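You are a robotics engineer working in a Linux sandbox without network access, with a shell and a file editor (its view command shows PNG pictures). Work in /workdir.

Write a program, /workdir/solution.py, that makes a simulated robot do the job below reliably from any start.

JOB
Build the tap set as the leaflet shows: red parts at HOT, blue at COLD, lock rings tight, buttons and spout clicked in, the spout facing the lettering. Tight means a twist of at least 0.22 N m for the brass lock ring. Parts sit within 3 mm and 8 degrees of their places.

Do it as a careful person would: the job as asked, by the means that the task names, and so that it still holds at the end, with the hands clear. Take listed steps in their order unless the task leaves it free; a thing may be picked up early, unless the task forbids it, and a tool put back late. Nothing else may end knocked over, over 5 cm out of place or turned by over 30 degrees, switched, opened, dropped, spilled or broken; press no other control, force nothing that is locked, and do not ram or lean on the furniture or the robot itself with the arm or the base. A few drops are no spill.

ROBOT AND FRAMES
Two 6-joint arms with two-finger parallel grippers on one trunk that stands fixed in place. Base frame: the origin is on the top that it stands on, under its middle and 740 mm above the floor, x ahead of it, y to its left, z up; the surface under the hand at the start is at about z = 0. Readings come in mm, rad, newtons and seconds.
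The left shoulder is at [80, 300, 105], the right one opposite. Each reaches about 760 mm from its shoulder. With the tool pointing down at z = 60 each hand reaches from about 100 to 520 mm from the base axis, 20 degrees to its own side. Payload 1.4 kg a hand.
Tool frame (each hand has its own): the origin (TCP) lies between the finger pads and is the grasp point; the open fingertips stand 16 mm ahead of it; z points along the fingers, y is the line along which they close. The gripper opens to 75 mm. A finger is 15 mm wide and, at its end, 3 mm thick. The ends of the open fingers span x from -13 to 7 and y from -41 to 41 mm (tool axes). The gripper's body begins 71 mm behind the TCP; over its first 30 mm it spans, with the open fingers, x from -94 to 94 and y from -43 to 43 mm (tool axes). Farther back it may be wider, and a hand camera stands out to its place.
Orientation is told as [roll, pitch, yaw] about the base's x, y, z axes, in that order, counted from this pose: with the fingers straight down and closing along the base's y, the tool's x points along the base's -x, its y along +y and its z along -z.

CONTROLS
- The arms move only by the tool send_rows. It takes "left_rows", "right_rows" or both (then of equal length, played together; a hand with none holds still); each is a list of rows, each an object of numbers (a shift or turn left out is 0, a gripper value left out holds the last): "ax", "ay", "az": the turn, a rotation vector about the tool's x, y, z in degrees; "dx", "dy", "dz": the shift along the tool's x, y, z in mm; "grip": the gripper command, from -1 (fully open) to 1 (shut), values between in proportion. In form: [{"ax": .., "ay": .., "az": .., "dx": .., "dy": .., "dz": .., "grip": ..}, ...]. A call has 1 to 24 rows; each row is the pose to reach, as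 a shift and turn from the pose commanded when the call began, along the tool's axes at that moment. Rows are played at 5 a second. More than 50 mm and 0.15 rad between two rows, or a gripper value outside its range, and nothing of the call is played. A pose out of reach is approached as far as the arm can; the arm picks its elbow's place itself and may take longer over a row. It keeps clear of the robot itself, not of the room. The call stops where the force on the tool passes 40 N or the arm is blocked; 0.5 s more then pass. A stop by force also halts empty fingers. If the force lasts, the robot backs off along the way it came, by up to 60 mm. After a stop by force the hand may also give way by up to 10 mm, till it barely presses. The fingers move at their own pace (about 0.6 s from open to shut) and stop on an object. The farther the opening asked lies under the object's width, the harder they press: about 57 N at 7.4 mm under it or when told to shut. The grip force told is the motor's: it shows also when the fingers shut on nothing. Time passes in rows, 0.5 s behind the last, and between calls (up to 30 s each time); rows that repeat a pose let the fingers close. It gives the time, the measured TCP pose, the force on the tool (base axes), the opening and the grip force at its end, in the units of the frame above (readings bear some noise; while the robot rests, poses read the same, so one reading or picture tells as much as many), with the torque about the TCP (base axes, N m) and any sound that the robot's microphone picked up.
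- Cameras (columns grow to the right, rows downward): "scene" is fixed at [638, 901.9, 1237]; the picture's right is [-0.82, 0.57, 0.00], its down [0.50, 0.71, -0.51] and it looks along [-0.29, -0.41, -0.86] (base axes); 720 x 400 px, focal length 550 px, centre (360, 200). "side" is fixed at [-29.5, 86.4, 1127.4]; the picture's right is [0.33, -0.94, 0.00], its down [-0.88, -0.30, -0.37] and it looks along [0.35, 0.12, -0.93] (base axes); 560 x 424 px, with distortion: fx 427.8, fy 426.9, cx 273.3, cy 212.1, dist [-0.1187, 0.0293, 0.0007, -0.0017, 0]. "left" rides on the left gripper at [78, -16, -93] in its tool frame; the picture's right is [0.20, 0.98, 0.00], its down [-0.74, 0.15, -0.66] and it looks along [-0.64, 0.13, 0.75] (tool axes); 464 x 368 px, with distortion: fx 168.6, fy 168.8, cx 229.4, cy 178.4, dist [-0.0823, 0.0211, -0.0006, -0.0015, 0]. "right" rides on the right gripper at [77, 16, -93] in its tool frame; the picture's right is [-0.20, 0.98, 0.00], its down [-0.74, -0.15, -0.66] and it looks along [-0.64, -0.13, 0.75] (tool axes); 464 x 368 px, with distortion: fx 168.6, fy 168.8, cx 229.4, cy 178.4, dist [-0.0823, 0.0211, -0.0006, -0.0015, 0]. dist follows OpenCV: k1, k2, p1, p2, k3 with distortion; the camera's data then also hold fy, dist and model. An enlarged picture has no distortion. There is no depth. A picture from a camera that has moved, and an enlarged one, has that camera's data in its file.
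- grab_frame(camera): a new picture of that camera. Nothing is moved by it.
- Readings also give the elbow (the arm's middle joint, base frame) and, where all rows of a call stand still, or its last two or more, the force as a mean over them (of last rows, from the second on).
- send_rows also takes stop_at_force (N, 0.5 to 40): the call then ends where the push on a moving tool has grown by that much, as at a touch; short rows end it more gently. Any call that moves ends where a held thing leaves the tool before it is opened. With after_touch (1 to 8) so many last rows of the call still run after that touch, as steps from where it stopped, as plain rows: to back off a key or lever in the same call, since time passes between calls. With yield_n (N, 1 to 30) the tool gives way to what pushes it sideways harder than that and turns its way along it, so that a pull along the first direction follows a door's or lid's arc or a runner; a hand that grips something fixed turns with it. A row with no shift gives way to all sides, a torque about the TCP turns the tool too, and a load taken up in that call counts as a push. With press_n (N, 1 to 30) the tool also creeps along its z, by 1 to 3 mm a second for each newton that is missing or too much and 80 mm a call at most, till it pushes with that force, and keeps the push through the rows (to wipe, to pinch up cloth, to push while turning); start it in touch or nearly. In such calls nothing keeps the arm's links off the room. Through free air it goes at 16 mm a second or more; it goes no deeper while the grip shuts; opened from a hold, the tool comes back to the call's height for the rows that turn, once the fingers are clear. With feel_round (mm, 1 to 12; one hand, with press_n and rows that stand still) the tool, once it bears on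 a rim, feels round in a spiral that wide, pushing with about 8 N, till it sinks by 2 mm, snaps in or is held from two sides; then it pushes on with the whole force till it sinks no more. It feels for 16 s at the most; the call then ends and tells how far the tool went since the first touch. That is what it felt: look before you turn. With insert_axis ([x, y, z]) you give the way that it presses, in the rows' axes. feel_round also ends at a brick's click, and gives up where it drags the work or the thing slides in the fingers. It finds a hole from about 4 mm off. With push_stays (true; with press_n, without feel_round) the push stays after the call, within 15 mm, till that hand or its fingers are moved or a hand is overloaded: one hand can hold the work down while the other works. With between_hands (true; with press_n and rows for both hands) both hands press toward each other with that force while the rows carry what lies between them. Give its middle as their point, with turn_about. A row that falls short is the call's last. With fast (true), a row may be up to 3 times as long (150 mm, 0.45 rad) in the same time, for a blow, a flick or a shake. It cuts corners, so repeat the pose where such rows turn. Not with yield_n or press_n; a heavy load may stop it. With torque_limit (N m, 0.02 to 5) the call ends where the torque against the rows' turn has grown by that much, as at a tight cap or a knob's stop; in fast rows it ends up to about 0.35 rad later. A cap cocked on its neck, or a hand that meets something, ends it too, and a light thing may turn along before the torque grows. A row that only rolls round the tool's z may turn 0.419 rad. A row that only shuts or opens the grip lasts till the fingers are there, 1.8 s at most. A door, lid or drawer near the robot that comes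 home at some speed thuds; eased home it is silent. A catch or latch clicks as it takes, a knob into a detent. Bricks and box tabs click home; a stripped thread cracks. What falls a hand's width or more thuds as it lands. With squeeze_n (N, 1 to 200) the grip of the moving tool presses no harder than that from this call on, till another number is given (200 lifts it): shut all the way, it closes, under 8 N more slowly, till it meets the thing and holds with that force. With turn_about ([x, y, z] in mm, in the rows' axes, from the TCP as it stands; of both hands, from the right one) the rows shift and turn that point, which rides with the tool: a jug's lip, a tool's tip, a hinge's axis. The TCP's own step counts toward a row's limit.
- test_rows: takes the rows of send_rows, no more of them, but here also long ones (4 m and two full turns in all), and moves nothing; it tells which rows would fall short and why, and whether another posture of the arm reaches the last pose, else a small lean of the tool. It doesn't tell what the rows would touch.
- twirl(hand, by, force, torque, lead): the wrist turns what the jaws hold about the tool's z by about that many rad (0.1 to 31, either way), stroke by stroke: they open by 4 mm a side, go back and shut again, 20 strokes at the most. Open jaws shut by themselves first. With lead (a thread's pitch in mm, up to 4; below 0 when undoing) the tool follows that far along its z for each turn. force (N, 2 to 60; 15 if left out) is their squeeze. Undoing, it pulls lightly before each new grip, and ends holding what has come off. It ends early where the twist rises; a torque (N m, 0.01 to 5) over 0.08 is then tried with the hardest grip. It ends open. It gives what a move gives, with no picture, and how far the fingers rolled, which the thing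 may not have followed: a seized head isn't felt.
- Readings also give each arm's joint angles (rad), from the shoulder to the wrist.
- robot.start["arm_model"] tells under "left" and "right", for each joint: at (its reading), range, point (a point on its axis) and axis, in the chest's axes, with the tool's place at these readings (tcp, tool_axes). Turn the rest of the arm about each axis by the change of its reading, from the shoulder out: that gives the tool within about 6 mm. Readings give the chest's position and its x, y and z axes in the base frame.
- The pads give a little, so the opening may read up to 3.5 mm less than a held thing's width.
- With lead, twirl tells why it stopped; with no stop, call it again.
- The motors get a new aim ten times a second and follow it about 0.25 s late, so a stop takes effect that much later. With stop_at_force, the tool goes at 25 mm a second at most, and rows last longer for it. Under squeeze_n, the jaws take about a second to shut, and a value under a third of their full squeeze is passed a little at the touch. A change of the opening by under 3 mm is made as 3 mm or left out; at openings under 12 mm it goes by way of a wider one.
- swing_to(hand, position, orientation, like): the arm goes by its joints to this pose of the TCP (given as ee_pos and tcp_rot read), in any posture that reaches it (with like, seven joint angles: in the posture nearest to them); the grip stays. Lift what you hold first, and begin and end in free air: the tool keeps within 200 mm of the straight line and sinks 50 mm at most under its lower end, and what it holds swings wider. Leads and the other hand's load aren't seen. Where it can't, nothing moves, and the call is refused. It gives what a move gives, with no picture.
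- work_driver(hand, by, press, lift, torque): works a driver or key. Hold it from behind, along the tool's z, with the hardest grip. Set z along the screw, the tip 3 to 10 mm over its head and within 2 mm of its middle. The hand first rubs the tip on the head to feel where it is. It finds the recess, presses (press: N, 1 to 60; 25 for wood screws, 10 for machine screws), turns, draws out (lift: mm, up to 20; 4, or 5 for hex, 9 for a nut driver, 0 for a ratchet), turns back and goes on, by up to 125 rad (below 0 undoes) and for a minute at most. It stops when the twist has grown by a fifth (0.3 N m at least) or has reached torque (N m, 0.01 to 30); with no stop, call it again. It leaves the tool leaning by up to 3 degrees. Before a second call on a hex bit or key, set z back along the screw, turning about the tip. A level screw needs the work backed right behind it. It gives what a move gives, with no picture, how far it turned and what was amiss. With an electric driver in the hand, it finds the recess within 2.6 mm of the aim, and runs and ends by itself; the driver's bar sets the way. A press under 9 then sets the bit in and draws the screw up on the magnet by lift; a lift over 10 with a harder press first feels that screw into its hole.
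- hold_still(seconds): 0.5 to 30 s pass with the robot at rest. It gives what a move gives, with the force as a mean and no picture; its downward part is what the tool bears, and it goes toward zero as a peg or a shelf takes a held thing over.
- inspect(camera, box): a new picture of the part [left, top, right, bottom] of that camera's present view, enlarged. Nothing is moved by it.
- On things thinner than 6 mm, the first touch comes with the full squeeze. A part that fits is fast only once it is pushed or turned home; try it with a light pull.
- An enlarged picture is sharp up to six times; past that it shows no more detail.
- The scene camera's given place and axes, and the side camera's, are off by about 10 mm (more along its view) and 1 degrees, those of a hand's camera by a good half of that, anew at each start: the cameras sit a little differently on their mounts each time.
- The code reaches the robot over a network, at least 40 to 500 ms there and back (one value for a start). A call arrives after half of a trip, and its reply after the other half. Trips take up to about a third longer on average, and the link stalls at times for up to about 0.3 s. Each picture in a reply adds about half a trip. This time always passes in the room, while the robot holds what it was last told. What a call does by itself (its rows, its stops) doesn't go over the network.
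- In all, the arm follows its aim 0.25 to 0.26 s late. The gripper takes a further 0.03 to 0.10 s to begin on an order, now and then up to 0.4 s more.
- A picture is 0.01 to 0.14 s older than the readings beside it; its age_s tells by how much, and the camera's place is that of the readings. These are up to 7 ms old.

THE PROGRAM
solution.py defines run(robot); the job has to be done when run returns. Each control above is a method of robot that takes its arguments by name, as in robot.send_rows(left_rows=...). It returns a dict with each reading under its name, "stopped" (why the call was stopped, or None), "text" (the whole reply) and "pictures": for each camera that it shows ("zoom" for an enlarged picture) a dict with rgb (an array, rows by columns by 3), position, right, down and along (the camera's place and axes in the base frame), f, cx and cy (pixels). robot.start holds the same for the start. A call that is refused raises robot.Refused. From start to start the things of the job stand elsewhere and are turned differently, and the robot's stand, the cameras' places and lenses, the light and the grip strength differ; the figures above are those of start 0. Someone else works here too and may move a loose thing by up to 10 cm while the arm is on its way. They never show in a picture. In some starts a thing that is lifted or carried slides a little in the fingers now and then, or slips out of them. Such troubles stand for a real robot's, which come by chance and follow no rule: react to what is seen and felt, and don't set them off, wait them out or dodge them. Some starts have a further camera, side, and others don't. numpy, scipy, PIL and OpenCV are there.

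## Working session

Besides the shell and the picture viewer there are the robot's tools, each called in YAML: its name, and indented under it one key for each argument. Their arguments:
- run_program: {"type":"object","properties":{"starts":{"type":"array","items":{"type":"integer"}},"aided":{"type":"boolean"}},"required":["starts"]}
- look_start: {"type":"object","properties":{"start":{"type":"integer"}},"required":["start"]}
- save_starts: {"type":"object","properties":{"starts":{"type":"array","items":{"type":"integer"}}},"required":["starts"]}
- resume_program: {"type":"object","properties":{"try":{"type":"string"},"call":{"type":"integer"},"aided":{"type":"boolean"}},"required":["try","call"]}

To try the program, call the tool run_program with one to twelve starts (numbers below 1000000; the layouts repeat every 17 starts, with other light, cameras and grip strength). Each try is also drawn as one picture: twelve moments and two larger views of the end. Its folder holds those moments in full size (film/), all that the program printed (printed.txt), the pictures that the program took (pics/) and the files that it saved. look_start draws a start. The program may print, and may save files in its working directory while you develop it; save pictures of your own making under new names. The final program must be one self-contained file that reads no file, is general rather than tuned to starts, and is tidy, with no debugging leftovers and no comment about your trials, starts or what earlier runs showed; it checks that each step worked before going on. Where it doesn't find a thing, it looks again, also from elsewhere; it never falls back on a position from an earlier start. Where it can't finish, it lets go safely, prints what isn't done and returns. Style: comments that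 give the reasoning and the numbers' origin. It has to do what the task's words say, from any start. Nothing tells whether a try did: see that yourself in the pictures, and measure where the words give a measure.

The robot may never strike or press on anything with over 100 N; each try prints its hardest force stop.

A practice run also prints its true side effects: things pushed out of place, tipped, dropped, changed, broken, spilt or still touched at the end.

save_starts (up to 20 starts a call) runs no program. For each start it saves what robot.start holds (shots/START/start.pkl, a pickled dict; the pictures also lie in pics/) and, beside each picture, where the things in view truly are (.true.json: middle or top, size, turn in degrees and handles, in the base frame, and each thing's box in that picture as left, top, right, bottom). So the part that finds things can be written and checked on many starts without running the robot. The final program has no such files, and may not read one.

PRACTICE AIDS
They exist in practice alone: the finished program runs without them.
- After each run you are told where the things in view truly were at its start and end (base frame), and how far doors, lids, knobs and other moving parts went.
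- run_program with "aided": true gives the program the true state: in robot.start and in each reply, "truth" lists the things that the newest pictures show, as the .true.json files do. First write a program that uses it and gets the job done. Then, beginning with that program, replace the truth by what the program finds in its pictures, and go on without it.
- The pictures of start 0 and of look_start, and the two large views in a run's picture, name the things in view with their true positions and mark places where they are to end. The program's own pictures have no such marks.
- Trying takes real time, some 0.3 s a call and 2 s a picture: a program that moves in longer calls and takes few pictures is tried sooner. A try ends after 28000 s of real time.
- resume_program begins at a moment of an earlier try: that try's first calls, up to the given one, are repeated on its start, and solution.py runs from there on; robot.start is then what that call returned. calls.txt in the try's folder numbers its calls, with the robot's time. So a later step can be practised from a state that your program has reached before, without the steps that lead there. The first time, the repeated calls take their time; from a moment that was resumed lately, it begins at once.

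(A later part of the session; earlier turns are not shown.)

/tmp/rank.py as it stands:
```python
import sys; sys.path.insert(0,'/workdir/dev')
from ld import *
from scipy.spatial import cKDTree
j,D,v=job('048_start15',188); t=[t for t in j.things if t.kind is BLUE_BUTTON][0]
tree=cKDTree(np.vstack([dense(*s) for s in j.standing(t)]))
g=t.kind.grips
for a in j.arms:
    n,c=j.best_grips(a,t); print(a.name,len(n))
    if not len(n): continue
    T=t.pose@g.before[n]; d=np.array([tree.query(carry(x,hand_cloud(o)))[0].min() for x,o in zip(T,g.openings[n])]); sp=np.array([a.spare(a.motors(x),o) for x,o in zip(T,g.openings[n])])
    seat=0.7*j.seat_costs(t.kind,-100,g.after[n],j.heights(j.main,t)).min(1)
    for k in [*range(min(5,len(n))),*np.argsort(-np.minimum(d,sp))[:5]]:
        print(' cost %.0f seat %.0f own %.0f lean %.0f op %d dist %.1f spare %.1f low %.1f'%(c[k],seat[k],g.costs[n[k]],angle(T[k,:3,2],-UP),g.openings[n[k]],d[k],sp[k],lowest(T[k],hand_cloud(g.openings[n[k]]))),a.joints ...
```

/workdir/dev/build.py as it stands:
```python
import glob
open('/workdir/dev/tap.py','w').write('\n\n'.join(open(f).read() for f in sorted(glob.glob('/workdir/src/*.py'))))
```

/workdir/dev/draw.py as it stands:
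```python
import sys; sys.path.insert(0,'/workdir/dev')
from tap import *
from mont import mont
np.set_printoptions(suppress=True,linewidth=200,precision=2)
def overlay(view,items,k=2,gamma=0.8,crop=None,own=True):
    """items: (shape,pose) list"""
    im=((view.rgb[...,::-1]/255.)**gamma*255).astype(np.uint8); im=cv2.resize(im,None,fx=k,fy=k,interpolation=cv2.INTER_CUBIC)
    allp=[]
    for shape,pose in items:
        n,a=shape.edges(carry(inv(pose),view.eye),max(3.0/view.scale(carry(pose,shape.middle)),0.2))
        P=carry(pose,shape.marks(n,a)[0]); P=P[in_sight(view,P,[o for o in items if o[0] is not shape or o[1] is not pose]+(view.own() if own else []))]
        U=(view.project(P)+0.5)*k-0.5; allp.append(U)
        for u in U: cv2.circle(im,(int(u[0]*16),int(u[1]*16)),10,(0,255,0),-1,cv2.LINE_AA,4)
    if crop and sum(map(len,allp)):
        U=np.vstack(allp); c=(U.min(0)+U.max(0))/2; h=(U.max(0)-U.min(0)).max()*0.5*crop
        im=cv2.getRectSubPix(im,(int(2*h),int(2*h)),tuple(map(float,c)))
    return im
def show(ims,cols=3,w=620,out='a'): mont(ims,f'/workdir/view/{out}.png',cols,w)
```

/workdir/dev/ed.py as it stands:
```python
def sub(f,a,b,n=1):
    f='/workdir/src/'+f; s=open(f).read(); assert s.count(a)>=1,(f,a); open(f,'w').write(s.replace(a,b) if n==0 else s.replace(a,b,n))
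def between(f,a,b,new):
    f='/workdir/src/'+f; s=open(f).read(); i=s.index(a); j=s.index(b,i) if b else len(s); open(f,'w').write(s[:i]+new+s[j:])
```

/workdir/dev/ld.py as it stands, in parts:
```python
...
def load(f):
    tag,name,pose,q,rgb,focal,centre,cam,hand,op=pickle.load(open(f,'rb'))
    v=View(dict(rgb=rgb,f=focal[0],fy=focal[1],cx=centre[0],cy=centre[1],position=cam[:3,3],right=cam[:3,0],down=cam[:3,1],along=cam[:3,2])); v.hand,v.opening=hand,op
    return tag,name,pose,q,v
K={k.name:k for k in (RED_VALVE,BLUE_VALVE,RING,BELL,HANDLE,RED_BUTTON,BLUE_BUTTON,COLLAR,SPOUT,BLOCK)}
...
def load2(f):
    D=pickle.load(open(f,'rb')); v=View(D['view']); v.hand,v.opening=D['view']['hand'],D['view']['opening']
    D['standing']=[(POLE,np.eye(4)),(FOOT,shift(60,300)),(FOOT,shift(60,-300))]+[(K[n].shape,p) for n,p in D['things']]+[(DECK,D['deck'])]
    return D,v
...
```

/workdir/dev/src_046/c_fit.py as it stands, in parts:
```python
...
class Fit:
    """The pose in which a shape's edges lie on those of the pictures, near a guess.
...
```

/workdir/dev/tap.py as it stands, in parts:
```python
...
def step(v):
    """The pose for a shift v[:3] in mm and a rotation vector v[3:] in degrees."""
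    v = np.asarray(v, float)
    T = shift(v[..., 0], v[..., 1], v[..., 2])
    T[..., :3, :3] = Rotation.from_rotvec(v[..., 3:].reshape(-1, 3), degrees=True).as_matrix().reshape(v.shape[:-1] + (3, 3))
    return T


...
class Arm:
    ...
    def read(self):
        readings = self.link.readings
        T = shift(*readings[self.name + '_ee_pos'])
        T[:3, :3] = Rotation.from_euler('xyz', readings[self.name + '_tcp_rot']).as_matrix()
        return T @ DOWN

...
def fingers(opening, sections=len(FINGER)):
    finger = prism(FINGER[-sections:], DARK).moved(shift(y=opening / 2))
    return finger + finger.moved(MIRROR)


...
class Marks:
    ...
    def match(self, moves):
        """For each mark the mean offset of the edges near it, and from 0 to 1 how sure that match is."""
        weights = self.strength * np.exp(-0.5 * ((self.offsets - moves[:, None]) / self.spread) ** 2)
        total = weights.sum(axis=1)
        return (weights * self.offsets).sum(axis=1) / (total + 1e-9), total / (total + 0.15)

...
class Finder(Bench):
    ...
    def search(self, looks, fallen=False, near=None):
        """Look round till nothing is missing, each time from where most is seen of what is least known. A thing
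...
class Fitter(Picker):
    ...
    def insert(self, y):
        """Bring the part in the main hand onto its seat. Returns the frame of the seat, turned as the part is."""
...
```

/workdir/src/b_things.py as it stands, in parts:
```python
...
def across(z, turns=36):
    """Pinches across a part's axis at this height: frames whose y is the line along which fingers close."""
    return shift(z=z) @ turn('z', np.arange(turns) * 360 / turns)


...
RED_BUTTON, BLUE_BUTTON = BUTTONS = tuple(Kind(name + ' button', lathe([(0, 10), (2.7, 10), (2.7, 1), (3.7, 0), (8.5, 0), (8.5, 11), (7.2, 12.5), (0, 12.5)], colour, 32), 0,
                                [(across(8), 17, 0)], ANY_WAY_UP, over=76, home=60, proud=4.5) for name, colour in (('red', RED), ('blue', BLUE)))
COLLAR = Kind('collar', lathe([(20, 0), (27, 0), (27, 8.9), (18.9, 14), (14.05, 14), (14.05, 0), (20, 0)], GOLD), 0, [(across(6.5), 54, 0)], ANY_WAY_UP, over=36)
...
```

```bash
cd /workdir; python3 - <<'E'
import sys; sys.path.insert(0,'dev')
from ed import *
sub('b_things.py',"[(across(8), 17, 0)]","[(across(8, 72), 17, 0)]")
E
python3 dev/build.py; (cd dev; time python3 /tmp/rank.py | cut -c1-130); awk '/STEP blue button/{f=1} f' runs/048_start34/log.txt | grep -v "scan\|seed\|spout score\| try " | cut -c1-170 | head -90
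```

```text
left 45
 cost 230 seat 26 own 48 lean 30 op 26 dist 0.6 spare 5.5 low 2.4 [-84.  54.  38.  68. -23. -46.] [4.5, 8.4, 8.7]
 cost 242 seat 37 own 48 lean 37 op 26 dist 3.0 spare 1.7 low 1.7 [-85.  46.  55.  52. -26. -40.] [2.2, 10.3, 15.6]
 cost 250 seat 38 own 48 lean 37 op 26 dist 2.7 spare 1.7 low 1.7 [-84.  44.  58.  48. -24. -35.] [2.2, 10.4, 18.3]
 cost 271 seat 33 own 76 lean 37 op 26 dist 0.8 spare 5.1 low 4.2 [-84.  45.  57.  49. -23. -34.] [4.2, 12.5, 17.2]
 cost 275 seat 38 own 48 lean 37 op 26 dist 0.7 spare 4.5 low 1.7 [-82.  40.  67.  38. -11. -15.] [3.9, 11.7, 20.2]
 cost 292 seat 37 own 48 lean 37 op 26 dist 2.1 spare 2.0 low 1.7 [-84.  43.  61.  44. -21. -30.] [2.4, 10.5, 20.5]
 cost 312 seat 39 own 76 lean 45 op 26 dist 2.4 spare 1.9 low 1.2 [-84.  36.  76.  26. -17. -18.] [2.4, 10.0, 20.3]
 cost 299 seat 40 own 76 lean 45 op 26 dist 1.8 spare 3.3 low 1.2 [-83.  36.  77.  24. -13. -14.] [3.2, 10.8, 20.5]
 cost 250 seat 38 own 48 lean 37 op 26 dist 2.7 spare 1.7 low 1.7 [-84.  44.  58.  48. -24. -35.] [2.2, 10.4, 18.3]
 cost 242 seat 37 own 48 lean 37 op 26 dist 3.0 spare 1.7 low 1.7 [-85.  46.  55.  52. -26. -40.] [2.2, 10.3, 15.6]
right 37
 cost 228 seat 45 own 76 lean 15 op 26 dist 1.0 spare 6.0 low 3.2 [ 68. -16. 134.  72.  11. -47.] [4.8, 9.2, 13.3]
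 cost 236 seat 45 own 76 lean 15 op 26 dist 2.7 spare 2.7 low 3.2 [ 70. -18. 135.  72.  12. -51.] [2.8, 8.2, 12.4]
 cost 241 seat 40 own 76 lean 22 op 26 dist 0.5 spare 4.8 low 1.9 [ 71.  -6. 130.  73.  14. -39.] [4.1, 8.8, 14.7]
 cost 246 seat 38 own 76 lean 22 op 26 dist 2.7 spare 2.7 low 1.9 [ 73.  -8. 132.  73.  15. -41.] [2.8, 7.6, 14.3]
 cost 247 seat 38 own 48 lean 22 op 26 dist 2.0 spare 3.8 low 3.5 [ 72.  -9. 132.  73.  15. -42.] [3.5, 8.6, 14.5]
 cost 236 seat 45 own 76 lean 15 op 26 dist 2.7 spare 2.7 low 3.2 [ 70. -18. 135.  72.  12. -51.] [2.8, 8.2, 12.4]
 cost 246 seat 38 own 76 lean 22 op 26 dist 2.7 spare 2.7 low 1.9 [ 73.  -8. 132.  73.  15. -41.] [2.8, 7.6, 14.3]
 cost 252 seat 48 own 76 lean 30 op 26 dist 2.2 spare 3.0 low 0.7 [ 74.   2. 128.  74.  18. -33.] [3.0, 6.9, 12.8]
 cost 302 seat 55 own 76 lean 37 op 26 dist 2.5 spare 2.0 low 4.5 [ 76.   9. 126.  77.  21. -30.] [2.4, 6.3, 9.9]
 cost 247 seat 38 own 48 lean 22 op 26 dist 2.0 spare 3.8 low 3.5 [ 72.  -9. 132.  73.  15. -42.] [3.5, 8.6, 14.5]
1089 STEP blue button -100.00
1089 costs 35.16 inf inf
1089 grip left blue button [119.68 120.49   6.36] lean 0.71 opening 33.00
1092 allowed True 26.04
1096 #149 seen blue button 0.66 [ 0.76 -0.4   3.06 -0.25  0.09 -0.26]
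1104 in [ 0.01  0.21 -0.27 -0.03 -0.27  0.12]
1108 #150 held blue button 0.76 [-0.6  -0.47 -0.07 -0.73  0.56 -0.18] [-0.16 -0.72 17.34]
1114 #151 held blue button 0.75 [-0.17  0.21  0.25  0.18  0.33  0.2 ] [ 0.09 -0.81 17.08]
1114 #152 seat seat 0.60 [ 1.19  0.5   0.4  -0.06  0.21  0.14]
1124 low [ 0.25 -0.45 67.5  -0.11 -0.83 -0.01]
1131 low [ 0.26 -0.79 67.5  -0.05 -0.68 -0.13]
1137 low [ 0.2  -0.87 67.49 -0.13 -0.78 -0.01]
1143 low [ 0.09 -0.81 67.49 -0.2  -0.61 -0.24]
1147 #153 held blue button 0.77 [-0.11  0.06  0.19 -0.1   0.08 -0.1 ] [ 0.18 -0.89 16.89]
1147 #154 seat seat 0.59 [ 1.38  0.52  0.43 -0.16  0.16  0.1 ]
1157 low [ 0.7   0.44 67.59 -0.01 -0.43  0.11]
1163 low [ 0.7  -0.2  67.38 -0.07 -0.77  0.12]
1169 low [ 0.48 -0.81 67.37 -0.12 -0.78 -0.11]
1176 low [ 0.5  -0.49 67.39  0.05 -0.59 -0.12]
1182 #155 held blue button 0.76 [ 0.08 -0.1  -0.13 -0.01 -0.12 -0.5 ] [ 0.06 -0.85 17.02]
1182 #156 seat seat 0.60 [ 0.96  0.29  0.48 -0.21  0.14 -0.02]
1187 low [ 0.06 -0.87 67.27 -0.23 -0.68 -0.27]
1193 low [ 0.08 -1.04 67.37 -0.23 -0.38  0.  ]
1200 low [-0.04 -0.74 67.27 -0.24 -0.19 -0.12]
1206 low [-0.34 -1.48 67.15 -0.45 -0.59 -0.22]
1212 #157 held blue button 0.76 [ 0.01 -0.02 -0.   -0.01 -0.04 -0.19] [ 0.04 -0.84 17.02]
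1212 #158 seat seat 0.61 [ 0.49 -0.23  0.53 -0.17  0.13 -0.09]
1222 low [ 0.94 -1.09 67.51 -0.23 -0.55  0.01]
1228 low [ 0.85 -1.26 67.51 -0.19 -0.66 -0.1 ]
1234 low [ 0.63 -1.14 67.21 -0.23 -0.56  0.12]
1240 low [ 0.61 -1.03 67.29 -0.46 -0.9   0.14]
1242 TROUBLE the blue button does not go onto its seat
1246 #159 held blue button 0.77 [ 0.2  -0.22 -0.33 -0.   -0.2  -0.2 ] [-0.23 -0.74 17.35]
1256 #160 held blue button 0.71 [ 0.01  0.03  0.09 -0.11 -0.18  0.11] [-0.21 -0.72 17.26]
1265 STEP blue button -100.00
1265 costs 35.41 inf inf
1265 grip left blue button [241.86 570.53   6.31] lean 0.38 opening 33.00
1267 allowed True 120.29
1270 #161 seen blue button 0.70 [-1.22  2.32  3.11  0.02 -0.02  1.78]
1282 in [-0.32 -0.03 -0.33  0.01 -0.12 -0.11]
1283 MOVED blue button [242. 572.   6.] -> [244. 571.   6.] yaw -52.0 -51.0 tilt 0 since 1282
1285 #162 held blue button 0.71 [ 0.41 -2.84 -1.32  0.12 -0.27  0.3 ] [-2.45 -0.58 18.65]
1293 #163 held blue button 0.65 [-0.26  0.4   0.51  0.56  0.49 -0.12] [-1.98 -0.69 18.15]
1293 #164 seat seat 0.56 [-1.02 -0.53  0.1   0.17  0.03 -0.09]
1302 low [ 0.38 -1.34 61.04 -0.68  0.25  0.2 ]
1304 >> send_rows {'heard': 'snap'}
1304 press 6 [ 0.1 -0.7  5.6] [ 0.73 -2.02 59.8  -1.08  0.16  0.19]
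1308 #165 seat seat 0.59 [-1.48 -0.97 -0.01  0.2   0.05 -0.15]
1308 #166 on blue button 0.69 [-0.3   0.07  0.77  0.68 -0.23 -0.87]
1308 confirm [-0.3   0.07  0.77  0.68 -0.23 -0.61]
1308 STEP collar 0.00
1308 costs 120.95 142.16 inf
1308 grip left collar [608.93 475.49   7.29] lean 29.66 opening 70
1314 allowed True 200.06
1320 #167 seen collar 0.70 [ 1.29  4.02 -3.93 -0.02 -0.17  0.62]
1332 in [-0.21  0.58 -1.31 -0.03  0.26 -0.09]
1336 #168 held collar 0.77 [ 1.68 -0.17  0.58 -0.19  0.09  0.6 ] [ 1.77 -0.73 19.21]
1347 #169 held collar 0.75 [-0.13 -0.06  0.05  0.01  0.08  0.99] [ 1.87 -0.75 19.09]
1347 #170 seat seat 0.70 [-0.24 -0.16  0.54 -0.01  0.06 -0.08]
1358 low [-0.4  -0.21  0.23 -0.02  0.01  0.25]
1362 #171 seat seat 0.71 [-0.21 -0.19  0.09 -0.02  0.04 -0.1 ]
1362 #172 on collar 0.77 [ 0.49 -0.19  0.21 -0.09  0.23  0.64]
1362 confirm [ 0.49 -0.19  0.21 -0.09  0.23  0.8 ]
1362 STEP spout 0.00
1362 costs 96.52 inf inf
1362 grip left spout [403.62 410.12  14.9 ] lean 12.04 opening 37
1365 allowed True 230.64
1370 #173 seen spout 0.53 [ 2.56 -3.22  0.65  0.15 -0.6  -2.  ]
1378 MOVED tap set leaflet [560. 102. 133.] -> [564. 101. 133.] yaw -88.0 -89.0 tilt 0 since 1376
1382 in [ 0.06 -0.59 -1.24  0.01  0.03  0.07]
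1384 MOVED silver spout [406. 413.  14.] -> [406. 409.  15.] yaw 106.0 130.0 tilt 94 since 1382
1386 #174 held spout 0.53 [-9.04 -1.44  0.87 -0.78  6.41 -2.02] [73.24 -9.04 15.38]
1400 #175 held spout 0.53 [ 0.17  0.53 -0.04  0.33 -0.13 -0.29] [73.38 -8.86 14.87]
1400 #176 seat seat 0.70 [-1.11 -0.7  -0.98 -0.14  0.21  0.75]
1412 low [ 0.45  0.74 -5.64  0.33 -0.39 -0.14]
1415 MOVED silver spout [290. 163. 117.] -> [291. 159. 115.] yaw 1.0 2.0 tilt 4 since 1413
1416 MOVED silver spout [291. 159. 115.] -> [287. 159. 115.] yaw 2.0 -4.0 tilt 4 since 1415
1416 grip left spout [289.5  157.07 112.6 ] lean 3.90 opening 37
1419 allowed True 127.06
1426 #177 seat seat 0.76 [-0.72 -2.05  1.06  0.02  0.11 -0.15]
1426 #178 on spout 0.65 [ 1.47 -0.46 -0.64 -0.69 -1.26 -4.02]
1439 in [ 0.47 -0.77  0.01  0.1  -0.09  0.1 ]
1440 turn spout 90.62 86.75 28.32 [ 1.5  -0.3  -0.64 -0.39 -1.28 -0.  ] [ 1.57  0.   66.9 ]
1447 MOVED silver spout [258. 183. 118.] -> [252. 181. 115.] yaw -62.0 -62.0 tilt 4 since 1446
1449 grip left spout [253.22 178.46 112.6 ] lean 11.10 opening 37
1451 allowed True 141.92
1454 #179 seat seat 0.58 [-1.21 -1.41  0.23  0.06  0.15 -0.21]
1454 #180 on spout 0.53 [-0.13 -0.02 -5.26 -0.74  0.77 -0.4 ]
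1454 TROUBLE the spout is not seen on its seat
1470 #181 seat seat 0.60 [ 0.16 -0.81  1.39  0.03  0.3   0.01]
real	0m8.582s
user	0m9.204s
sys	0m0.112s
```

```bash
cd /workdir; cat > /tmp/wig.py <<'E'
import glob,re,collections
C=collections.defaultdict(collections.Counter); odd=[]
for d in sorted(glob.glob('/workdir/runs/0[34][0-9]_start*')):
    try: L=open(d+'/log.txt').read().split('\n')
    except OSError: continue
    n=0; step=None
    for l in L+['0 STEP end']:
        m=re.search(r'STEP (.*?) -?[\d.]+$',l)
        if 'STEP' in l or 'confirm' in l:
            if n: C[step.split()[-1]][n]+=1; odd+=[(d[14:],step,n,t)]*(n>2)
            n=0
            if m: step=m[1]
        if re.match(r' *\d+ low',l): n+=1; t=l.split()[0]
for k,v in C.items(): print(k,sorted(v.items()))
print(odd)
E
python3 /tmp/wig.py; awk '$1>=1120 && $1<=1146' runs/048_start34/moves.txt | cut -c1-170; cat /tmp/v3.py; python3 /tmp/v3.py 048_start34 4 151 152 154 156 162 163 164 165
```

```text
valve [(1, 84), (9, 2), (16, 1)]
ring [(1, 80)]
cover [(1, 75), (2, 1)]
handle [(1, 75), (4, 1)]
button [(1, 64), (2, 1), (4, 4), (5, 2), (6, 1), (16, 1)]
collar [(1, 33)]
spout [(1, 24), (2, 3), (4, 1), (9, 2)]
[('030_start11', 'blue button', 4, '1149'), ('030_start3', 'blue button', 4, '1057'), ('034_start4', 'red button', 5, '985'), ('034_start4', 'spout', 9, '1302'), ('036_start0', 'red button', 4, '1073'), ('036_start11', 'cross handle', 4, '1034'), ('040_start3', 'blue valve', 16, '350'), ('040_start3', 'blue valve', 9, '465'), ('040_start3', 'red button', 6, '1162'), ('045_start26', 'spout', 4, '1472'), ('048_start17', 'red button', 5, '967'), ('048_start34', 'red button', 4, '1083'), ('048_start34', 'blue button', 16, '1240'), ('048_start37', 'blue valve', 9, '327'), ('048_start37', 'spout', 9,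 '1355')]
1120 l glide reach 2 at [290.4  98.9 144.9] q [-48.  10.  75.  93.   2.  60.] cmd-read [ 0.01 -0.2   0.02  0.18 -0.09 -0.29] F [ 1.6 -2.1  0. ]
1121 l glide reach 2 at [290.1  98.3 146.3] q [-48.  10.  75.  94.   2.  60.] cmd-read [-0.02  0.09  0.01 -0.2   0.07  0.01] F [-0.8  1.   1. ]
1122 l glide reach 2 at [291.5  97.3 146. ] q [-48.  10.  75.  93.   2.  60.] cmd-read [ 0.05 -0.16  0.39 -0.2   0.05  0.13] F [ 0.3 -1.9  1. ]
1123 l glide lower 3 at [290.6  97.1 141.5] q [-48.  10.  76.  92.   2.  60.] cmd-read [ 0.11 -0.1   1.12 -0.83  0.29  0.07] F [ 1.8 -2.   3. ]
1124 l glide lower 3 at [290.8  97.7 141.3] q [-48.   9.  77.  92.   2.  60.] cmd-read [-0.02  0.68  1.27 -0.92  0.28 -0.02] F [ 1.  -1.6  4.8]
1129 l glide wiggle 21 at [290.7  97.5 141.3] q [-48.  10.  76.  92.   2.  61.] cmd-read [-0.07  0.88  0.58 -0.28  0.37 -0.23] F [-0.6  0.5  3.4]
1131 l glide lower 3 at [290.6  97.4 141.3] q [-48.   9.  76.  92.   2.  60.] cmd-read [ 0.07  0.53  1.49 -1.15  0.32 -0.05] F [ 1.4 -1.7  5. ]
1135 l glide wiggle 21 at [290.7  97.5 141.2] q [-48.  10.  76.  92.   2.  60.] cmd-read [-0.09  0.7   0.81 -0.55  0.41 -0.1 ] F [ 0.7 -0.8  4.4]
1137 l glide lower 3 at [290.5  97.4 141.3] q [-48.   9.  77.  92.   2.  60.] cmd-read [ 0.04  0.63  1.4  -1.05  0.25  0.04] F [ 2.  -2.7  7.1]
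1142 l glide wiggle 21 at [290.7  97.7 141.2] q [-48.   9.  76.  92.   2.  61.] cmd-read [-0.19  1.19  0.32 -0.12  0.29 -0.36] F [-1.7  0.   2.7]
1143 l glide lower 3 at [290.5  97.5 141.3] q [-48.   9.  76.  92.   2.  61.] cmd-read [-0.    0.53  1.53 -1.24  0.15 -0.24] F [ 2.  -2.5  6.8]
1144 l glide insert 3 at [289.9  98.7 149.3] q [-48.   9.  74.  94.   2.  61.] cmd-read [-0.05  0.08 -0.17 -0.07  0.05 -0.07] F [ 0.2  0.7 -1.5]
import sys; sys.path.insert(0,'/workdir/dev')
from ld import *
run=sys.argv[1]; ims=[]
for n in sys.argv[3:]:
    r=run
    if ':' in n: r,n=n.split(':')
    D,v=load2(f'/workdir/runs/{r}/{int(n):03d}.pkl'); k=K[D['name']]
    f=Fit(k.shape,D['pose'],[v],[2,2,2,3,3,3],(0.8,0.5,0.3,0.2))
    im=cv2.resize(overlay(v,[(k.shape,f.pose)],k=2,crop=1.15)[::-1,::-1],(420,420)).copy(); cv2.putText(im,'%s %.2f'%(n,f.quality),(5,20),0,0.6,(255,255,255),1); ims.append(im)
show(ims,int(sys.argv[2]),320)Traceback (most recent call last):
  File "/tmp/v3.py", line 7, in <module>
    D,v=load2(f'/workdir/runs/{r}/{int(n):03d}.pkl'); k=K[D['name']]
                                                        ~^^^^^^^^^^^
KeyError: 'seat'
```

View /workdir/view/a.png

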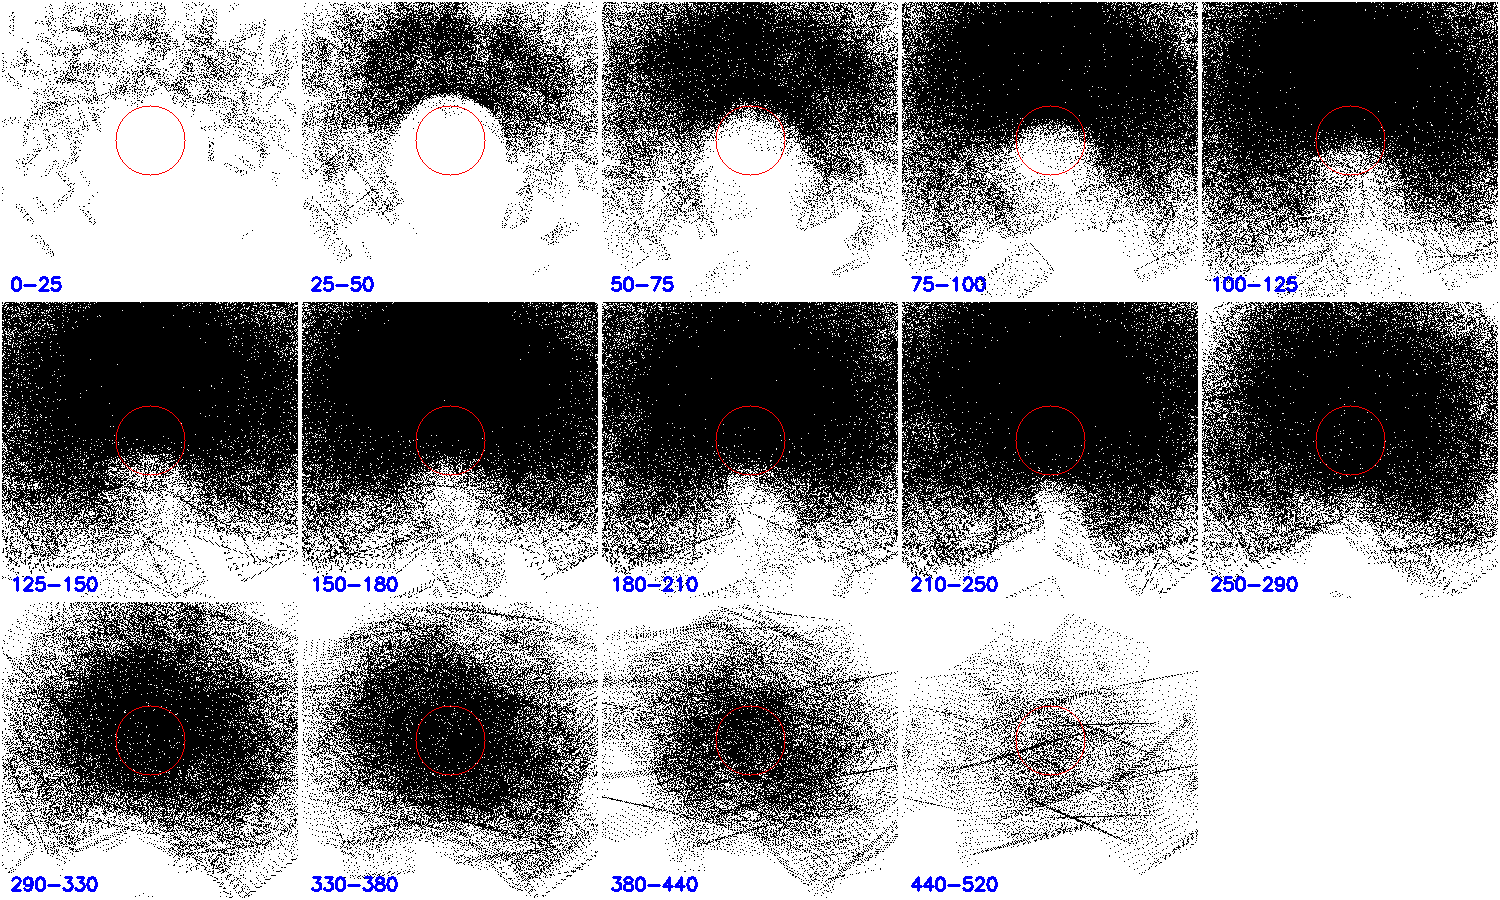

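```bash
cd /workdir; cat dev/mont.py; python3 - <<'E'
import cv2,glob,numpy as np
ims=[cv2.imread(glob.glob('runs/048_start34/%03d_*.jpg'%n)[0]) for n in (151,152,162,164)]
ims=[cv2.resize(i,(696,552)) for i in ims]
cv2.imwrite('view/a.png',np.vstack([np.hstack(ims[:2]),np.hstack(ims[2:])]))
E
```

```text
import sys,cv2,numpy as np,os
def mont(files,out,cols=3,w=464,flip=False,label=True):
    ims=[]
    for f in files:
        im=cv2.imread(f) if isinstance(f,str) else f
        if flip: im=im[::-1,::-1].copy()
        im=cv2.resize(im,(w,int(im.shape[0]*w/im.shape[1])),interpolation=cv2.INTER_AREA if im.shape[1]>w else cv2.INTER_CUBIC)
        if label and isinstance(f,str): cv2.putText(im,os.path.basename(f)[:-4],(3,12),0,0.42,(0,255,255),1)
        ims.append(im)
    H=max(i.shape[0] for i in ims)
    ims=[np.pad(i,((0,H-i.shape[0]),(0,0),(0,0))) for i in ims]
    while len(ims)%cols: ims.append(ims[0]*0)
    cv2.imwrite(out,np.vstack([np.hstack(ims[i:i+cols]) for i in range(0,len(ims),cols)]))
if __name__=='__main__':
    a=sys.argv[1:]; flip=a[0]=='-f'
    if flip: a=a[1:]
    mont(a[2:],'/workdir/view/a.png',int(a[0]),int(a[1]),flip)
```

View /workdir/view/a.png

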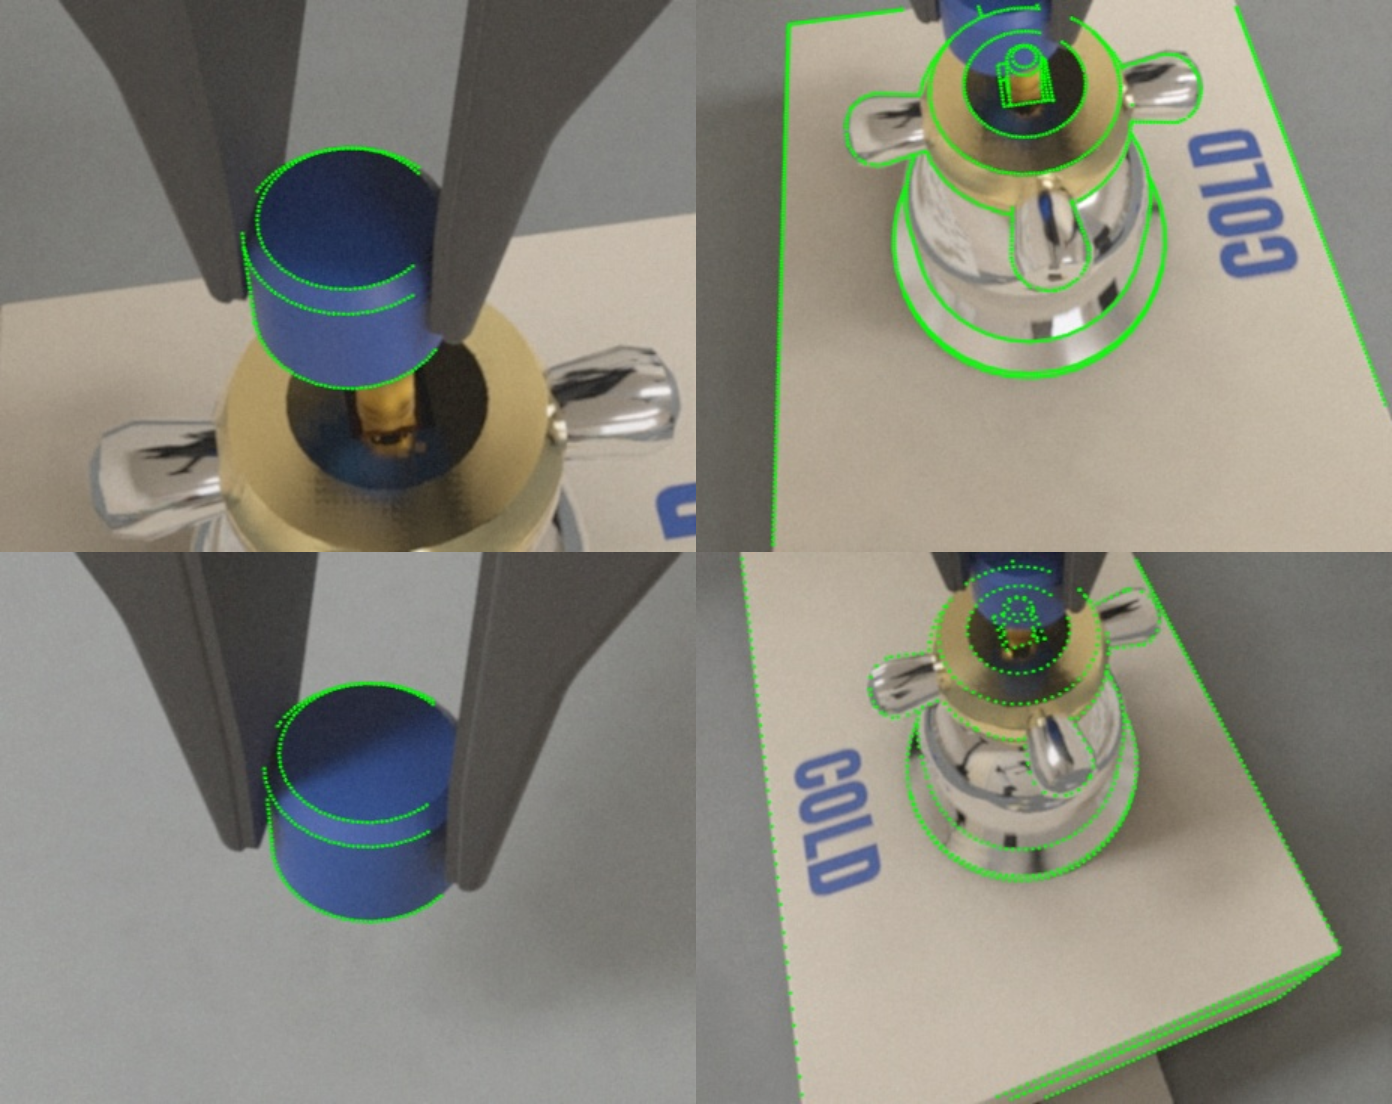

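```bash
cd /workdir; cat > /tmp/bias.py <<'E'
import sys,re; sys.path.insert(0,'/workdir/dev')
from ld import *
import collections
num=lambda s:np.array(list(map(float,s.split())))
R=collections.defaultdict(list)
for d in sorted(glob.glob('/workdir/runs/04[0-9]_start*')+glob.glob('/workdir/runs/03[4-9]_start*')):
    try: L=open(d+'/log.txt').read().split('\n')
    except OSError: continue
    pic=None; n=0
    for l in L:
        m=re.search(r'#(\d+) held',l)
        if m: pic=int(m[1]); n=0
        m=re.match(r' *\d+ low \[(.*)\]',l)
        if m and pic:
            g=num(m[1]); n+=1
            if n>1: continue
            D=pickle.load(open(f'{d}/{pic:03d}.pkl','rb')); k=K[D['name']]; H=inv(D['view']['hand'])@D['pose']
            ok=g[2]<k.home+k.proud
            R[(D['name'].split()[-1],D['view']['arm'],ok)].append(np.r_[(H[:3,:3]@np.r_[g[:2],0])[:2],g[2]-k.home,H[1,3],int(d.split('start')[1])])
for key in sorted(R):
    a=np.array(R[key]); print(key,len(a),'mean',a.mean(0)[:4].round(2),'sd',a.std(0)[:4].round(2))
for key in (('button','left',True),('button','left',False),('button','right',False),('valve','left',False)): print(key); print(np.array(R[key]).round(1))
E
python3 /tmp/bias.py
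```

```text
('button', 'left', np.False_) 9 mean [-0.4   0.12  7.54 -0.17] sd [0.61 0.37 0.31 0.74]
('button', 'left', np.True_) 9 mean [-0.35 -0.09  0.56 -0.01] sd [0.91 1.1  0.58 0.69]
('button', 'right', np.False_) 2 mean [-0.63 -0.82  8.16  0.17] sd [0.26 0.51 0.43 0.15]
('button', 'right', np.True_) 45 mean [-0.16  0.06  0.63  0.02] sd [0.5  0.5  0.63 0.2 ]
('collar', 'left', np.True_) 6 mean [-0.06  0.19  0.07  0.04] sd [0.47 0.5  0.24 0.71]
('collar', 'right', np.True_) 21 mean [-0.44 -0.04  0.11 -0.04] sd [0.42 0.3  0.28 0.2 ]
('cover', 'left', np.False_) 1 mean [ 0.41  3.97 15.59  3.07] sd [0. 0. 0. 0.]
('cover', 'left', np.True_) 13 mean [ 0.37 -0.04  0.44  0.02] sd [0.54 0.59 0.35 0.7 ]
('cover', 'right', np.True_) 48 mean [0.26 0.15 0.21 0.01] sd [0.56 0.45 0.55 0.22]
('handle', 'left', np.True_) 14 mean [ 0.41  0.06  0.03 -0.04] sd [0.74 0.37 0.76 0.64]
('handle', 'right', np.False_) 1 mean [-0.61 -0.31 30.42  0.25] sd [0. 0. 0. 0.]
('handle', 'right', np.True_) 47 mean [0.73 0.14 0.44 0.15] sd [0.66 0.49 0.57 0.24]
('ring', 'left', np.True_) 14 mean [-0.95  0.51 -1.22  0.29] sd [0.67 1.14 0.44 0.65]
('ring', 'right', np.True_) 51 mean [-0.71  0.06 -1.12 -0.19] sd [0.5  0.51 0.42 0.18]
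('spout', 'left', np.False_) 3 mean [ -1.56   0.59  19.27 -65.8 ] sd [ 1.09  0.29  1.37 46.61]
('spout', 'left', np.True_) 5 mean [  0.09   0.26   1.81 -59.56] sd [ 0.34  0.45  0.43 45.28]
('spout', 'right', np.False_) 4 mean [-0.62  0.1  18.89 49.37] sd [ 1.18  0.74  2.62 36.76]
('spout', 'right', np.True_) 19 mean [ -0.26   0.23   1.74 -18.09] sd [ 0.74  0.62  0.83 45.5 ]
('valve', 'left', np.False_) 8 mean [-0.69  0.25 21.79  0.16] sd [0.4  0.26 0.33 0.66]
('valve', 'left', np.True_) 14 mean [-0.35 -0.15  0.01  0.11] sd [0.63 0.74 0.23 0.65]
('valve', 'right', np.True_) 56 mean [-0.31  0.06 -0.05 -0.11] sd [0.41 0.4  0.37 0.41]
('button', 'left', True)
[[-1.4 -0.8 -0.1  0.8  0. ]
 [ 0.4 -1.6  0.1  0.8  3. ]
 [-0.7 -1.4  0.4 -0.2 20. ]
 [-1.2  0.4  1.5 -0.2 20. ]
 [ 0.8  0.3 -0.2  0.7 17. ]
 [-0.7  2.3  0.2  0.6 17. ]
 [-1.4 -0.1  1.  -0.7 34. ]
 [-0.1  0.2  1.1 -0.9 37. ]
 [ 1.1 -0.1  1.  -0.9 37. ]]
('button', 'left', False)
[[ 0.2  0.1  8.   0.7  0. ]
 [-1.1  0.2  7.9  0.6  3. ]
 [ 0.2  0.1  7.7  0.6  3. ]
 [-0.8 -0.5  7.6  0.7 17. ]
 [ 0.4  0.1  6.9 -0.8 34. ]
 [-0.5  0.1  7.5 -0.8 34. ]
 [ 0.2  0.8  7.6 -0.9 34. ]
 [-0.8 -0.2  7.3 -0.8 34. ]
 [-1.4  0.5  7.5 -0.8 34. ]]
('button', 'right', False)
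[[-0.4 -0.3  8.6  0.   4. ]
 [-0.9 -1.3  7.7  0.3 26. ]]
('valve', 'left', False)
[[-1.1  0.4 21.8  0.6  3. ]
 [-0.1  0.2 22.   0.5  3. ]
 [-1.3  0.6 21.9  0.5  3. ]
 [-1.   0.6 21.9  0.5  3. ]
 [-0.8  0.2 22.1  0.7  3. ]
 [-0.1 -0.1 22.   0.5  3. ]
 [-0.5  0.2 21.5 -1.  37. ]
 [-0.6 -0.  21.1 -1.  37. ]]
```

```bash
cd /workdir; cat > /tmp/fing.py <<'E'
import sys,re; sys.path.insert(0,'/workdir/dev')
from ld import *
for d in sorted(glob.glob('/workdir/runs/048_start*')+glob.glob('/workdir/runs/040_start[03]')):
    L=open(d+'/log.txt').read()
    for pic in re.findall(r'#(\d+) held red button',L)[:1]:
        D,v=load2(f'{d}/{int(pic):03d}.pkl'); H=inv(v.hand)@D['pose']
        f=Fit(fingers(round(v.opening,1),4),v.hand,[v],[2,2,2,0.7,0.7,0.7],(1.5,1,0.5,0.3,0.2),others=[(RED_BUTTON.shape,D['pose'])],past_hand=False)
        F=pickle.load(open(d+'/found.pkl','rb')); e=F[2][D['view']['arm']=='right']
        print(d[14:],D['view']['arm'],'held',H[:3,3].round(1),'fingers',gap(v.hand,f.pose).round(1),'%.2f'%f.quality,'mount',e[:6].round(1),'zeros',e[6:12].round(1),'foot',e[16:].round(1))
E
python3 /tmp/fing.py; sed -n 1,184p src/c_fit.py
```

```text
040_start3 left held [ 1.   0.6 15.9] fingers [ 6.7 -0.7 -7.7 -0.2 -0.4 -0.7] 0.66 mount [ 3.1  0.7 -5.5 -0.1  0.2 -0.4] zeros [ 0.3 -0.2  0.  -1.5 -0.  -1.1] foot [-1.4 -1.7  0.4  0.2 -0.7]
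048_start15 right held [ 0.3  0.2 16.6] fingers [ 3.2  1.5 -5.4  0.3 -0.2  0.8] 0.70 mount [ 0.3  5.7 11.7  0.2  0.4 -0.4] zeros [ 0.1 -0.1  0.   3.3 -0.2  0.6] foot [15.3  1.2 -2.1 -0.  -0.1]
048_start17 left held [-0.4  0.7 16.6] fingers [ 5.9 -0.6 -7.4 -0.4 -0.5 -0.4] 0.70 mount [ 1.8  2.1 -0.2 -0.2  0.7 -0.3] zeros [-0.2 -0.   0.1  0.5 -1.8  2.1] foot [ 3.7 -6.3 -1.1 -0.1 -0.6]
048_start23 right held [-0.8 -0.1 19.1] fingers [ 4.6  1.5 -6.4  0.3 -0.2  0.4] 0.69 mount [-1.   2.7 -9.7 -0.1  0.1 -0.5] zeros [-0.4 -0.7 -0.3  1.2  0.6 -2.8] foot [ 6.4  7.7 -0.7 -0.1 -0.1]
048_start34 left held [-1.5 -0.6 16.6] fingers [ 2.7 -2.  -5.4 -0.4 -0.4 -0.3] 0.70 mount [-1.6  2.2  6.6 -0.7 -0.6  0.3] zeros [-0.5 -0.  -0.   0.8 -1.9  1.3] foot [ 2.7 -4.6 -1.4  0.  -0.3]
048_start37 left held [-0.3 -0.9 16.7] fingers [ 6.  -2.4 -7.3 -0.1 -0.4 -0.7] 0.70 mount [ 2.1 -2.3 -1.7 -0.8 -0.5  0.3] zeros [-0.1 -0.4  0.1 -1.8 -0.2 -2. ] foot [-1.5  0.2  1.9  0.2 -0.7]
048_start45 right held [-0.6 -0.1 17.1] fingers [ 3.1  1.  -4.8  0.5 -0.1  0.8] 0.68 mount [ 1.   4.5 11.9 -0.2  0.1 -0.4] zeros [-0.4  0.1 -0.2  1.4 -1.7  0.5] foot [ 9.5 -0.  -2.   0.  -0.8]
048_start62 right held [ 0.1  0.1 16. ] fingers [ 4.1  1.  -5.4  0.1 -0.3  0.2] 0.71 mount [-3.7  3.3  3.1  0.1  0.5 -0. ] zeros [-0.4  0.2 -0.1  1.2 -1.7  0.3] foot [10.3 -1.9 -0.2 -0.1 -0.9]
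# ----------------------------------------------------------------------------------------------
# Fitting a shape to the edges in pictures
# ----------------------------------------------------------------------------------------------

GOOD_FIT = 0.42      # the share of a shape's edges that a right fit finds is 0.5 to 0.8, a wrong one mostly under 0.35
RANDOM = np.random.default_rng(0)


def slopes(view):
    """The picture's change along its columns and rows, in lightness and two colour channels."""
    if not hasattr(view, 'slopes'):
        lab = cv2.cvtColor(view.rgb.astype(np.float32) / 255, cv2.COLOR_RGB2Lab)
        lab = cv2.GaussianBlur(lab, (0, 0), 0.9)
        view.slopes = [cv2.Sobel(lab, cv2.CV_32F, dx, 1 - dx, ksize=3) / 8 for dx in (1, 0)]
        view.grain = np.median(norm(view.slopes[0][::3, ::3], axis=-1))
    return view.slopes


def sample(image, pixels):
    flat = pixels.reshape(-1, 1, 2).astype(np.float32)
    parts = [cv2.remap(image, flat[k:k + 30000], None, cv2.INTER_LINEAR) for k in range(0, len(flat), 30000)]
    return np.concatenate(parts).reshape(pixels.shape[:-1] + image.shape[2:])


def look_up(view, image, pixels, *layer):
    column, row = np.moveaxis(np.clip(np.round(pixels), 0, view.size - 1).astype(int), -1, 0)
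    return image[(*layer, row, column)]


def contrast(view, pixels, normals):
    """From 0 to 1: how clearly an edge with this normal runs through these pixels (None: through each)."""
    gx, gy = (g if pixels is None else sample(g, pixels) for g in slopes(view))
    nx, ny = normals[..., :1], normals[..., 1:]
    across, along = (np.sqrt(np.einsum('...i,...i', g, g)) for g in (gx * nx + gy * ny, gy * nx - gx * ny))
    clear = np.maximum(across - along - 1.5 * view.grain, 0)
    return clear / (clear + 2.0), across      # 2 Lab units a pixel: a weak but plain edge


def in_sight(view, points, others):
    """Which points lie in the picture and behind none of the others, given as (shape, pose)."""
    seen = view.inside(view.project(points))
    for shape, pose in others:
        back = inv(pose)
        seen[seen] = ~shape.hides(carry(back, view.eye), carry(back, points[seen]))
    return seen


def edge_normals(view, points, tangents):
    pixels = view.project(points)
    t = unit(view.project(points + 0.1 * tangents) - pixels)
    return pixels, np.stack([-t[..., 1], t[..., 0]], axis=-1)


class Marks:
    """A shape's edges as one view should show them, and the picture's edges near each of them."""

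    def __init__(self, shape, pose, view, reach, others=()):
        self.view = view
        spacing = max(2.5 / view.scale(carry(pose, shape.middle)), shape.radius / 45)
        numbers, along = shape.edges(carry(inv(pose), view.eye), spacing)
        seen = in_sight(view, carry(pose, shape.marks(numbers, along)[0]), others)
        self.numbers, self.along, self.spacing = numbers[seen], along[seen], spacing
        self.points, tangents = shape.marks(self.numbers, self.along)
        world = carry(pose, self.points)
        self.pixels, self.normals = edge_normals(view, world, tangents @ pose[:3, :3].T)
        self.scale = view.focal[0] / ((world - view.eye) @ view.pose[:3, 2])      # pixels a millimetre
        self.spread = np.hypot(reach * self.scale, 0.6)[:, None]
        self.offsets = self.strength = np.zeros((0, 1))
        if seen.any():
            span = min(3 * self.spread.max(), 40.0)
            steps = np.arange(-span, span, 0.7)
            clear, slope = contrast(view, self.pixels[:, None] + steps[:, None] * self.normals[:, None], self.normals[:, None])
            a, b, c = slope[:, :-2], slope[:, 1:-1], slope[:, 2:]
            self.offsets = steps[1:-1] + 0.7 * np.clip((a - c) / np.minimum(2 * (a - 2 * b + c), -1e-6), -0.5, 0.5)
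            self.strength = np.where((b > a) & (b >= c), clear[:, 1:-1], 0)

    def moves(self, pose, points=None):
        """How far each mark crosses its edge, in pixels, when the shape takes this pose."""
        world = carry(pose, self.points if points is None else points)
        return np.sum((self.view.project(world) - self.pixels) * self.normals, axis=-1)

    def match(self, moves):
        """For each mark the mean offset of the edges near it, and from 0 to 1 how sure that match is."""
        weights = self.strength * np.exp(-0.5 * ((self.offsets - moves[:, None]) / self.spread) ** 2)
        total = weights.sum(axis=1)
        return (weights * self.offsets).sum(axis=1) / (total + 1e-9), total / (total + 0.15)

    @property
    def weights(self):
        # Marks within some 3 mm share their errors: 0.1 mm of the shape and 0.4 pixels of the picture.
        return min(self.spacing / 3, 1) / ((0.1 * self.scale) ** 2 + 0.4 ** 2)


class Fit:
    """The pose in which a shape's edges lie on those of the pictures, near a guess.

    slack gives the guess's errors (3 mm and 3 degrees along the shape's own axes, or a 6 x 6 matrix of
    their inverse covariance); reaches the distances in mm over which edges are matched, pass by pass.
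    """

    def __init__(self, shape, guess, views, slack, reaches=(1.5, 0.8, 0.4, 0.2), others=(), past_hand=True):
        prior = np.diag(1 / np.square(slack)) if np.ndim(slack) == 1 else slack
        nudges = np.array([step(v) for v in 0.05 * np.eye(6)])
        self.pose = guess
        for reach in reaches:
            self.marks = [Marks(shape, self.pose, view, reach, [*others, *view.own() * past_hand]) for view in views]
            jacobians = [m.moves(self.pose @ nudges).T / 0.05 for m in self.marks]
            x, back = np.zeros(6), gap(self.pose, guess)
            for _ in range(6):
                self.information, pull, hits = np.zeros((6, 6)), prior @ back, []
                for m, J in zip(self.marks, jacobians):
                    offsets, sure = m.match(J @ x)
                    weighted = J.T * sure * m.weights
                    self.information += weighted @ J
                    pull += weighted @ offsets
                    hits.append(sure)
                x = np.linalg.solve(self.information + prior, pull)
            self.pose = self.pose @ step(x)
        hits = np.concatenate(hits)
        self.count, self.quality = len(hits), hits.sum() / (len(hits) + 5)
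        self.errors = np.sqrt(np.diag(inv(self.information + prior)))


def finest(fits):
    return max(fits, key=lambda fit: fit.quality)


def edge_scores(shape, pose, offsets, view, tolerance, others=()):
    """For each shift of the pose (mm, base axes): the mean contrast within a tolerance (mm) of its edges."""
    scale = view.scale(carry(pose, shape.middle))
    points, tangents = shape.marks(*shape.edges(carry(inv(pose), view.eye), max(3 / scale, shape.radius / 20)))
    seen = in_sight(view, carry(pose, points), others)
    points = carry(pose, points[seen])
    normals = edge_normals(view, points, tangents[seen] @ pose[:3, :3].T)[1]
    sectors = np.round(heading(normals) / 22.5).astype(int) % 8
    pixels = view.project(points + offsets[:, None])
    values = look_up(view, edge_maps(view, int(min(tolerance * scale, 12))), pixels, sectors) * view.inside(pixels)
    return values.sum(axis=1) / (len(points) + 5)


def best_fit(shape, guesses, offsets, view, slack, tolerance=0.8, others=(), tries=2):
    """The best of the fits that begin where the guesses, shifted by the offsets, meet the most edges."""
    found = []
    for guess in guesses:
        scores = edge_scores(shape, guess, offsets, view, tolerance, [*others, *view.own()])
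        found.append((scores.max(), shift(*offsets[scores.argmax()]) @ guess))
    reaches = tolerance * np.array([1.6, 1.0, 0.6])
    starts = sorted(found, key=lambda pair: -pair[0])[:tries]
    return finest(Fit(shape, pose, [view], slack, (*reaches, 0.3, 0.2), others) for _, pose in starts)


def likeliest_fit(shape, guess, about, spread, view, others=()):
    """The best fit near a guess that may be off by a step of about this spread at the frame 'about'. Fits are
    begun at random, farther out if none is good; a pose that is less likely has to fit better."""
    to_shape = lever(inv(about) @ guess)
    slack, fits = inv(to_shape @ np.diag(spread) ** 2 @ to_shape.T), []

    def merit(fit):
        return fit.quality - 0.035 * norm(gap(about, fit.pose @ inv(guess) @ about) / spread)

    for width in (1.0, 2.0, 3.5):
        for size in np.linspace(0, width, int(20 + shape.radius)):
            start = about @ step(RANDOM.normal(size=6) * spread * size) @ inv(about) @ guess
            fits.append(Fit(shape, start, [view], slack, shape.radius ** 0.5 * np.array([0.35, 0.2, 0.1, 0.05]), others))
        if max(fits, key=merit).quality > GOOD_FIT + 0.13:
            break
    return Fit(shape, max(fits, key=merit).pose, [view], slack, (0.5, 0.3, 0.2), others)


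def edge_maps(view, radius):
    """For eight directions of an edge, the best contrast within this many pixels."""
    maps = view.__dict__.setdefault('edge_maps', {})
    if 0 not in maps:
        normals = turn('z', np.arange(8) * 22.5)[:, :2, 0].astype(np.float32)
        maps[0] = np.array([contrast(view, None, normal)[0] for normal in normals])
    if radius not in maps:
        disc = cv2.getStructuringElement(cv2.MORPH_ELLIPSE, (2 * radius + 1,) * 2)
        maps[radius] = np.array([cv2.dilate(m, disc) for m in maps[0]])
    return maps[radius]


def grid(*spans):
    """All combinations of the values from -extent to extent, for each (extent, spacing)."""
    return np.array(list(itertools.product(*(np.arange(-(e // s), e // s + 1) * s for e, s in spans))), float)
```

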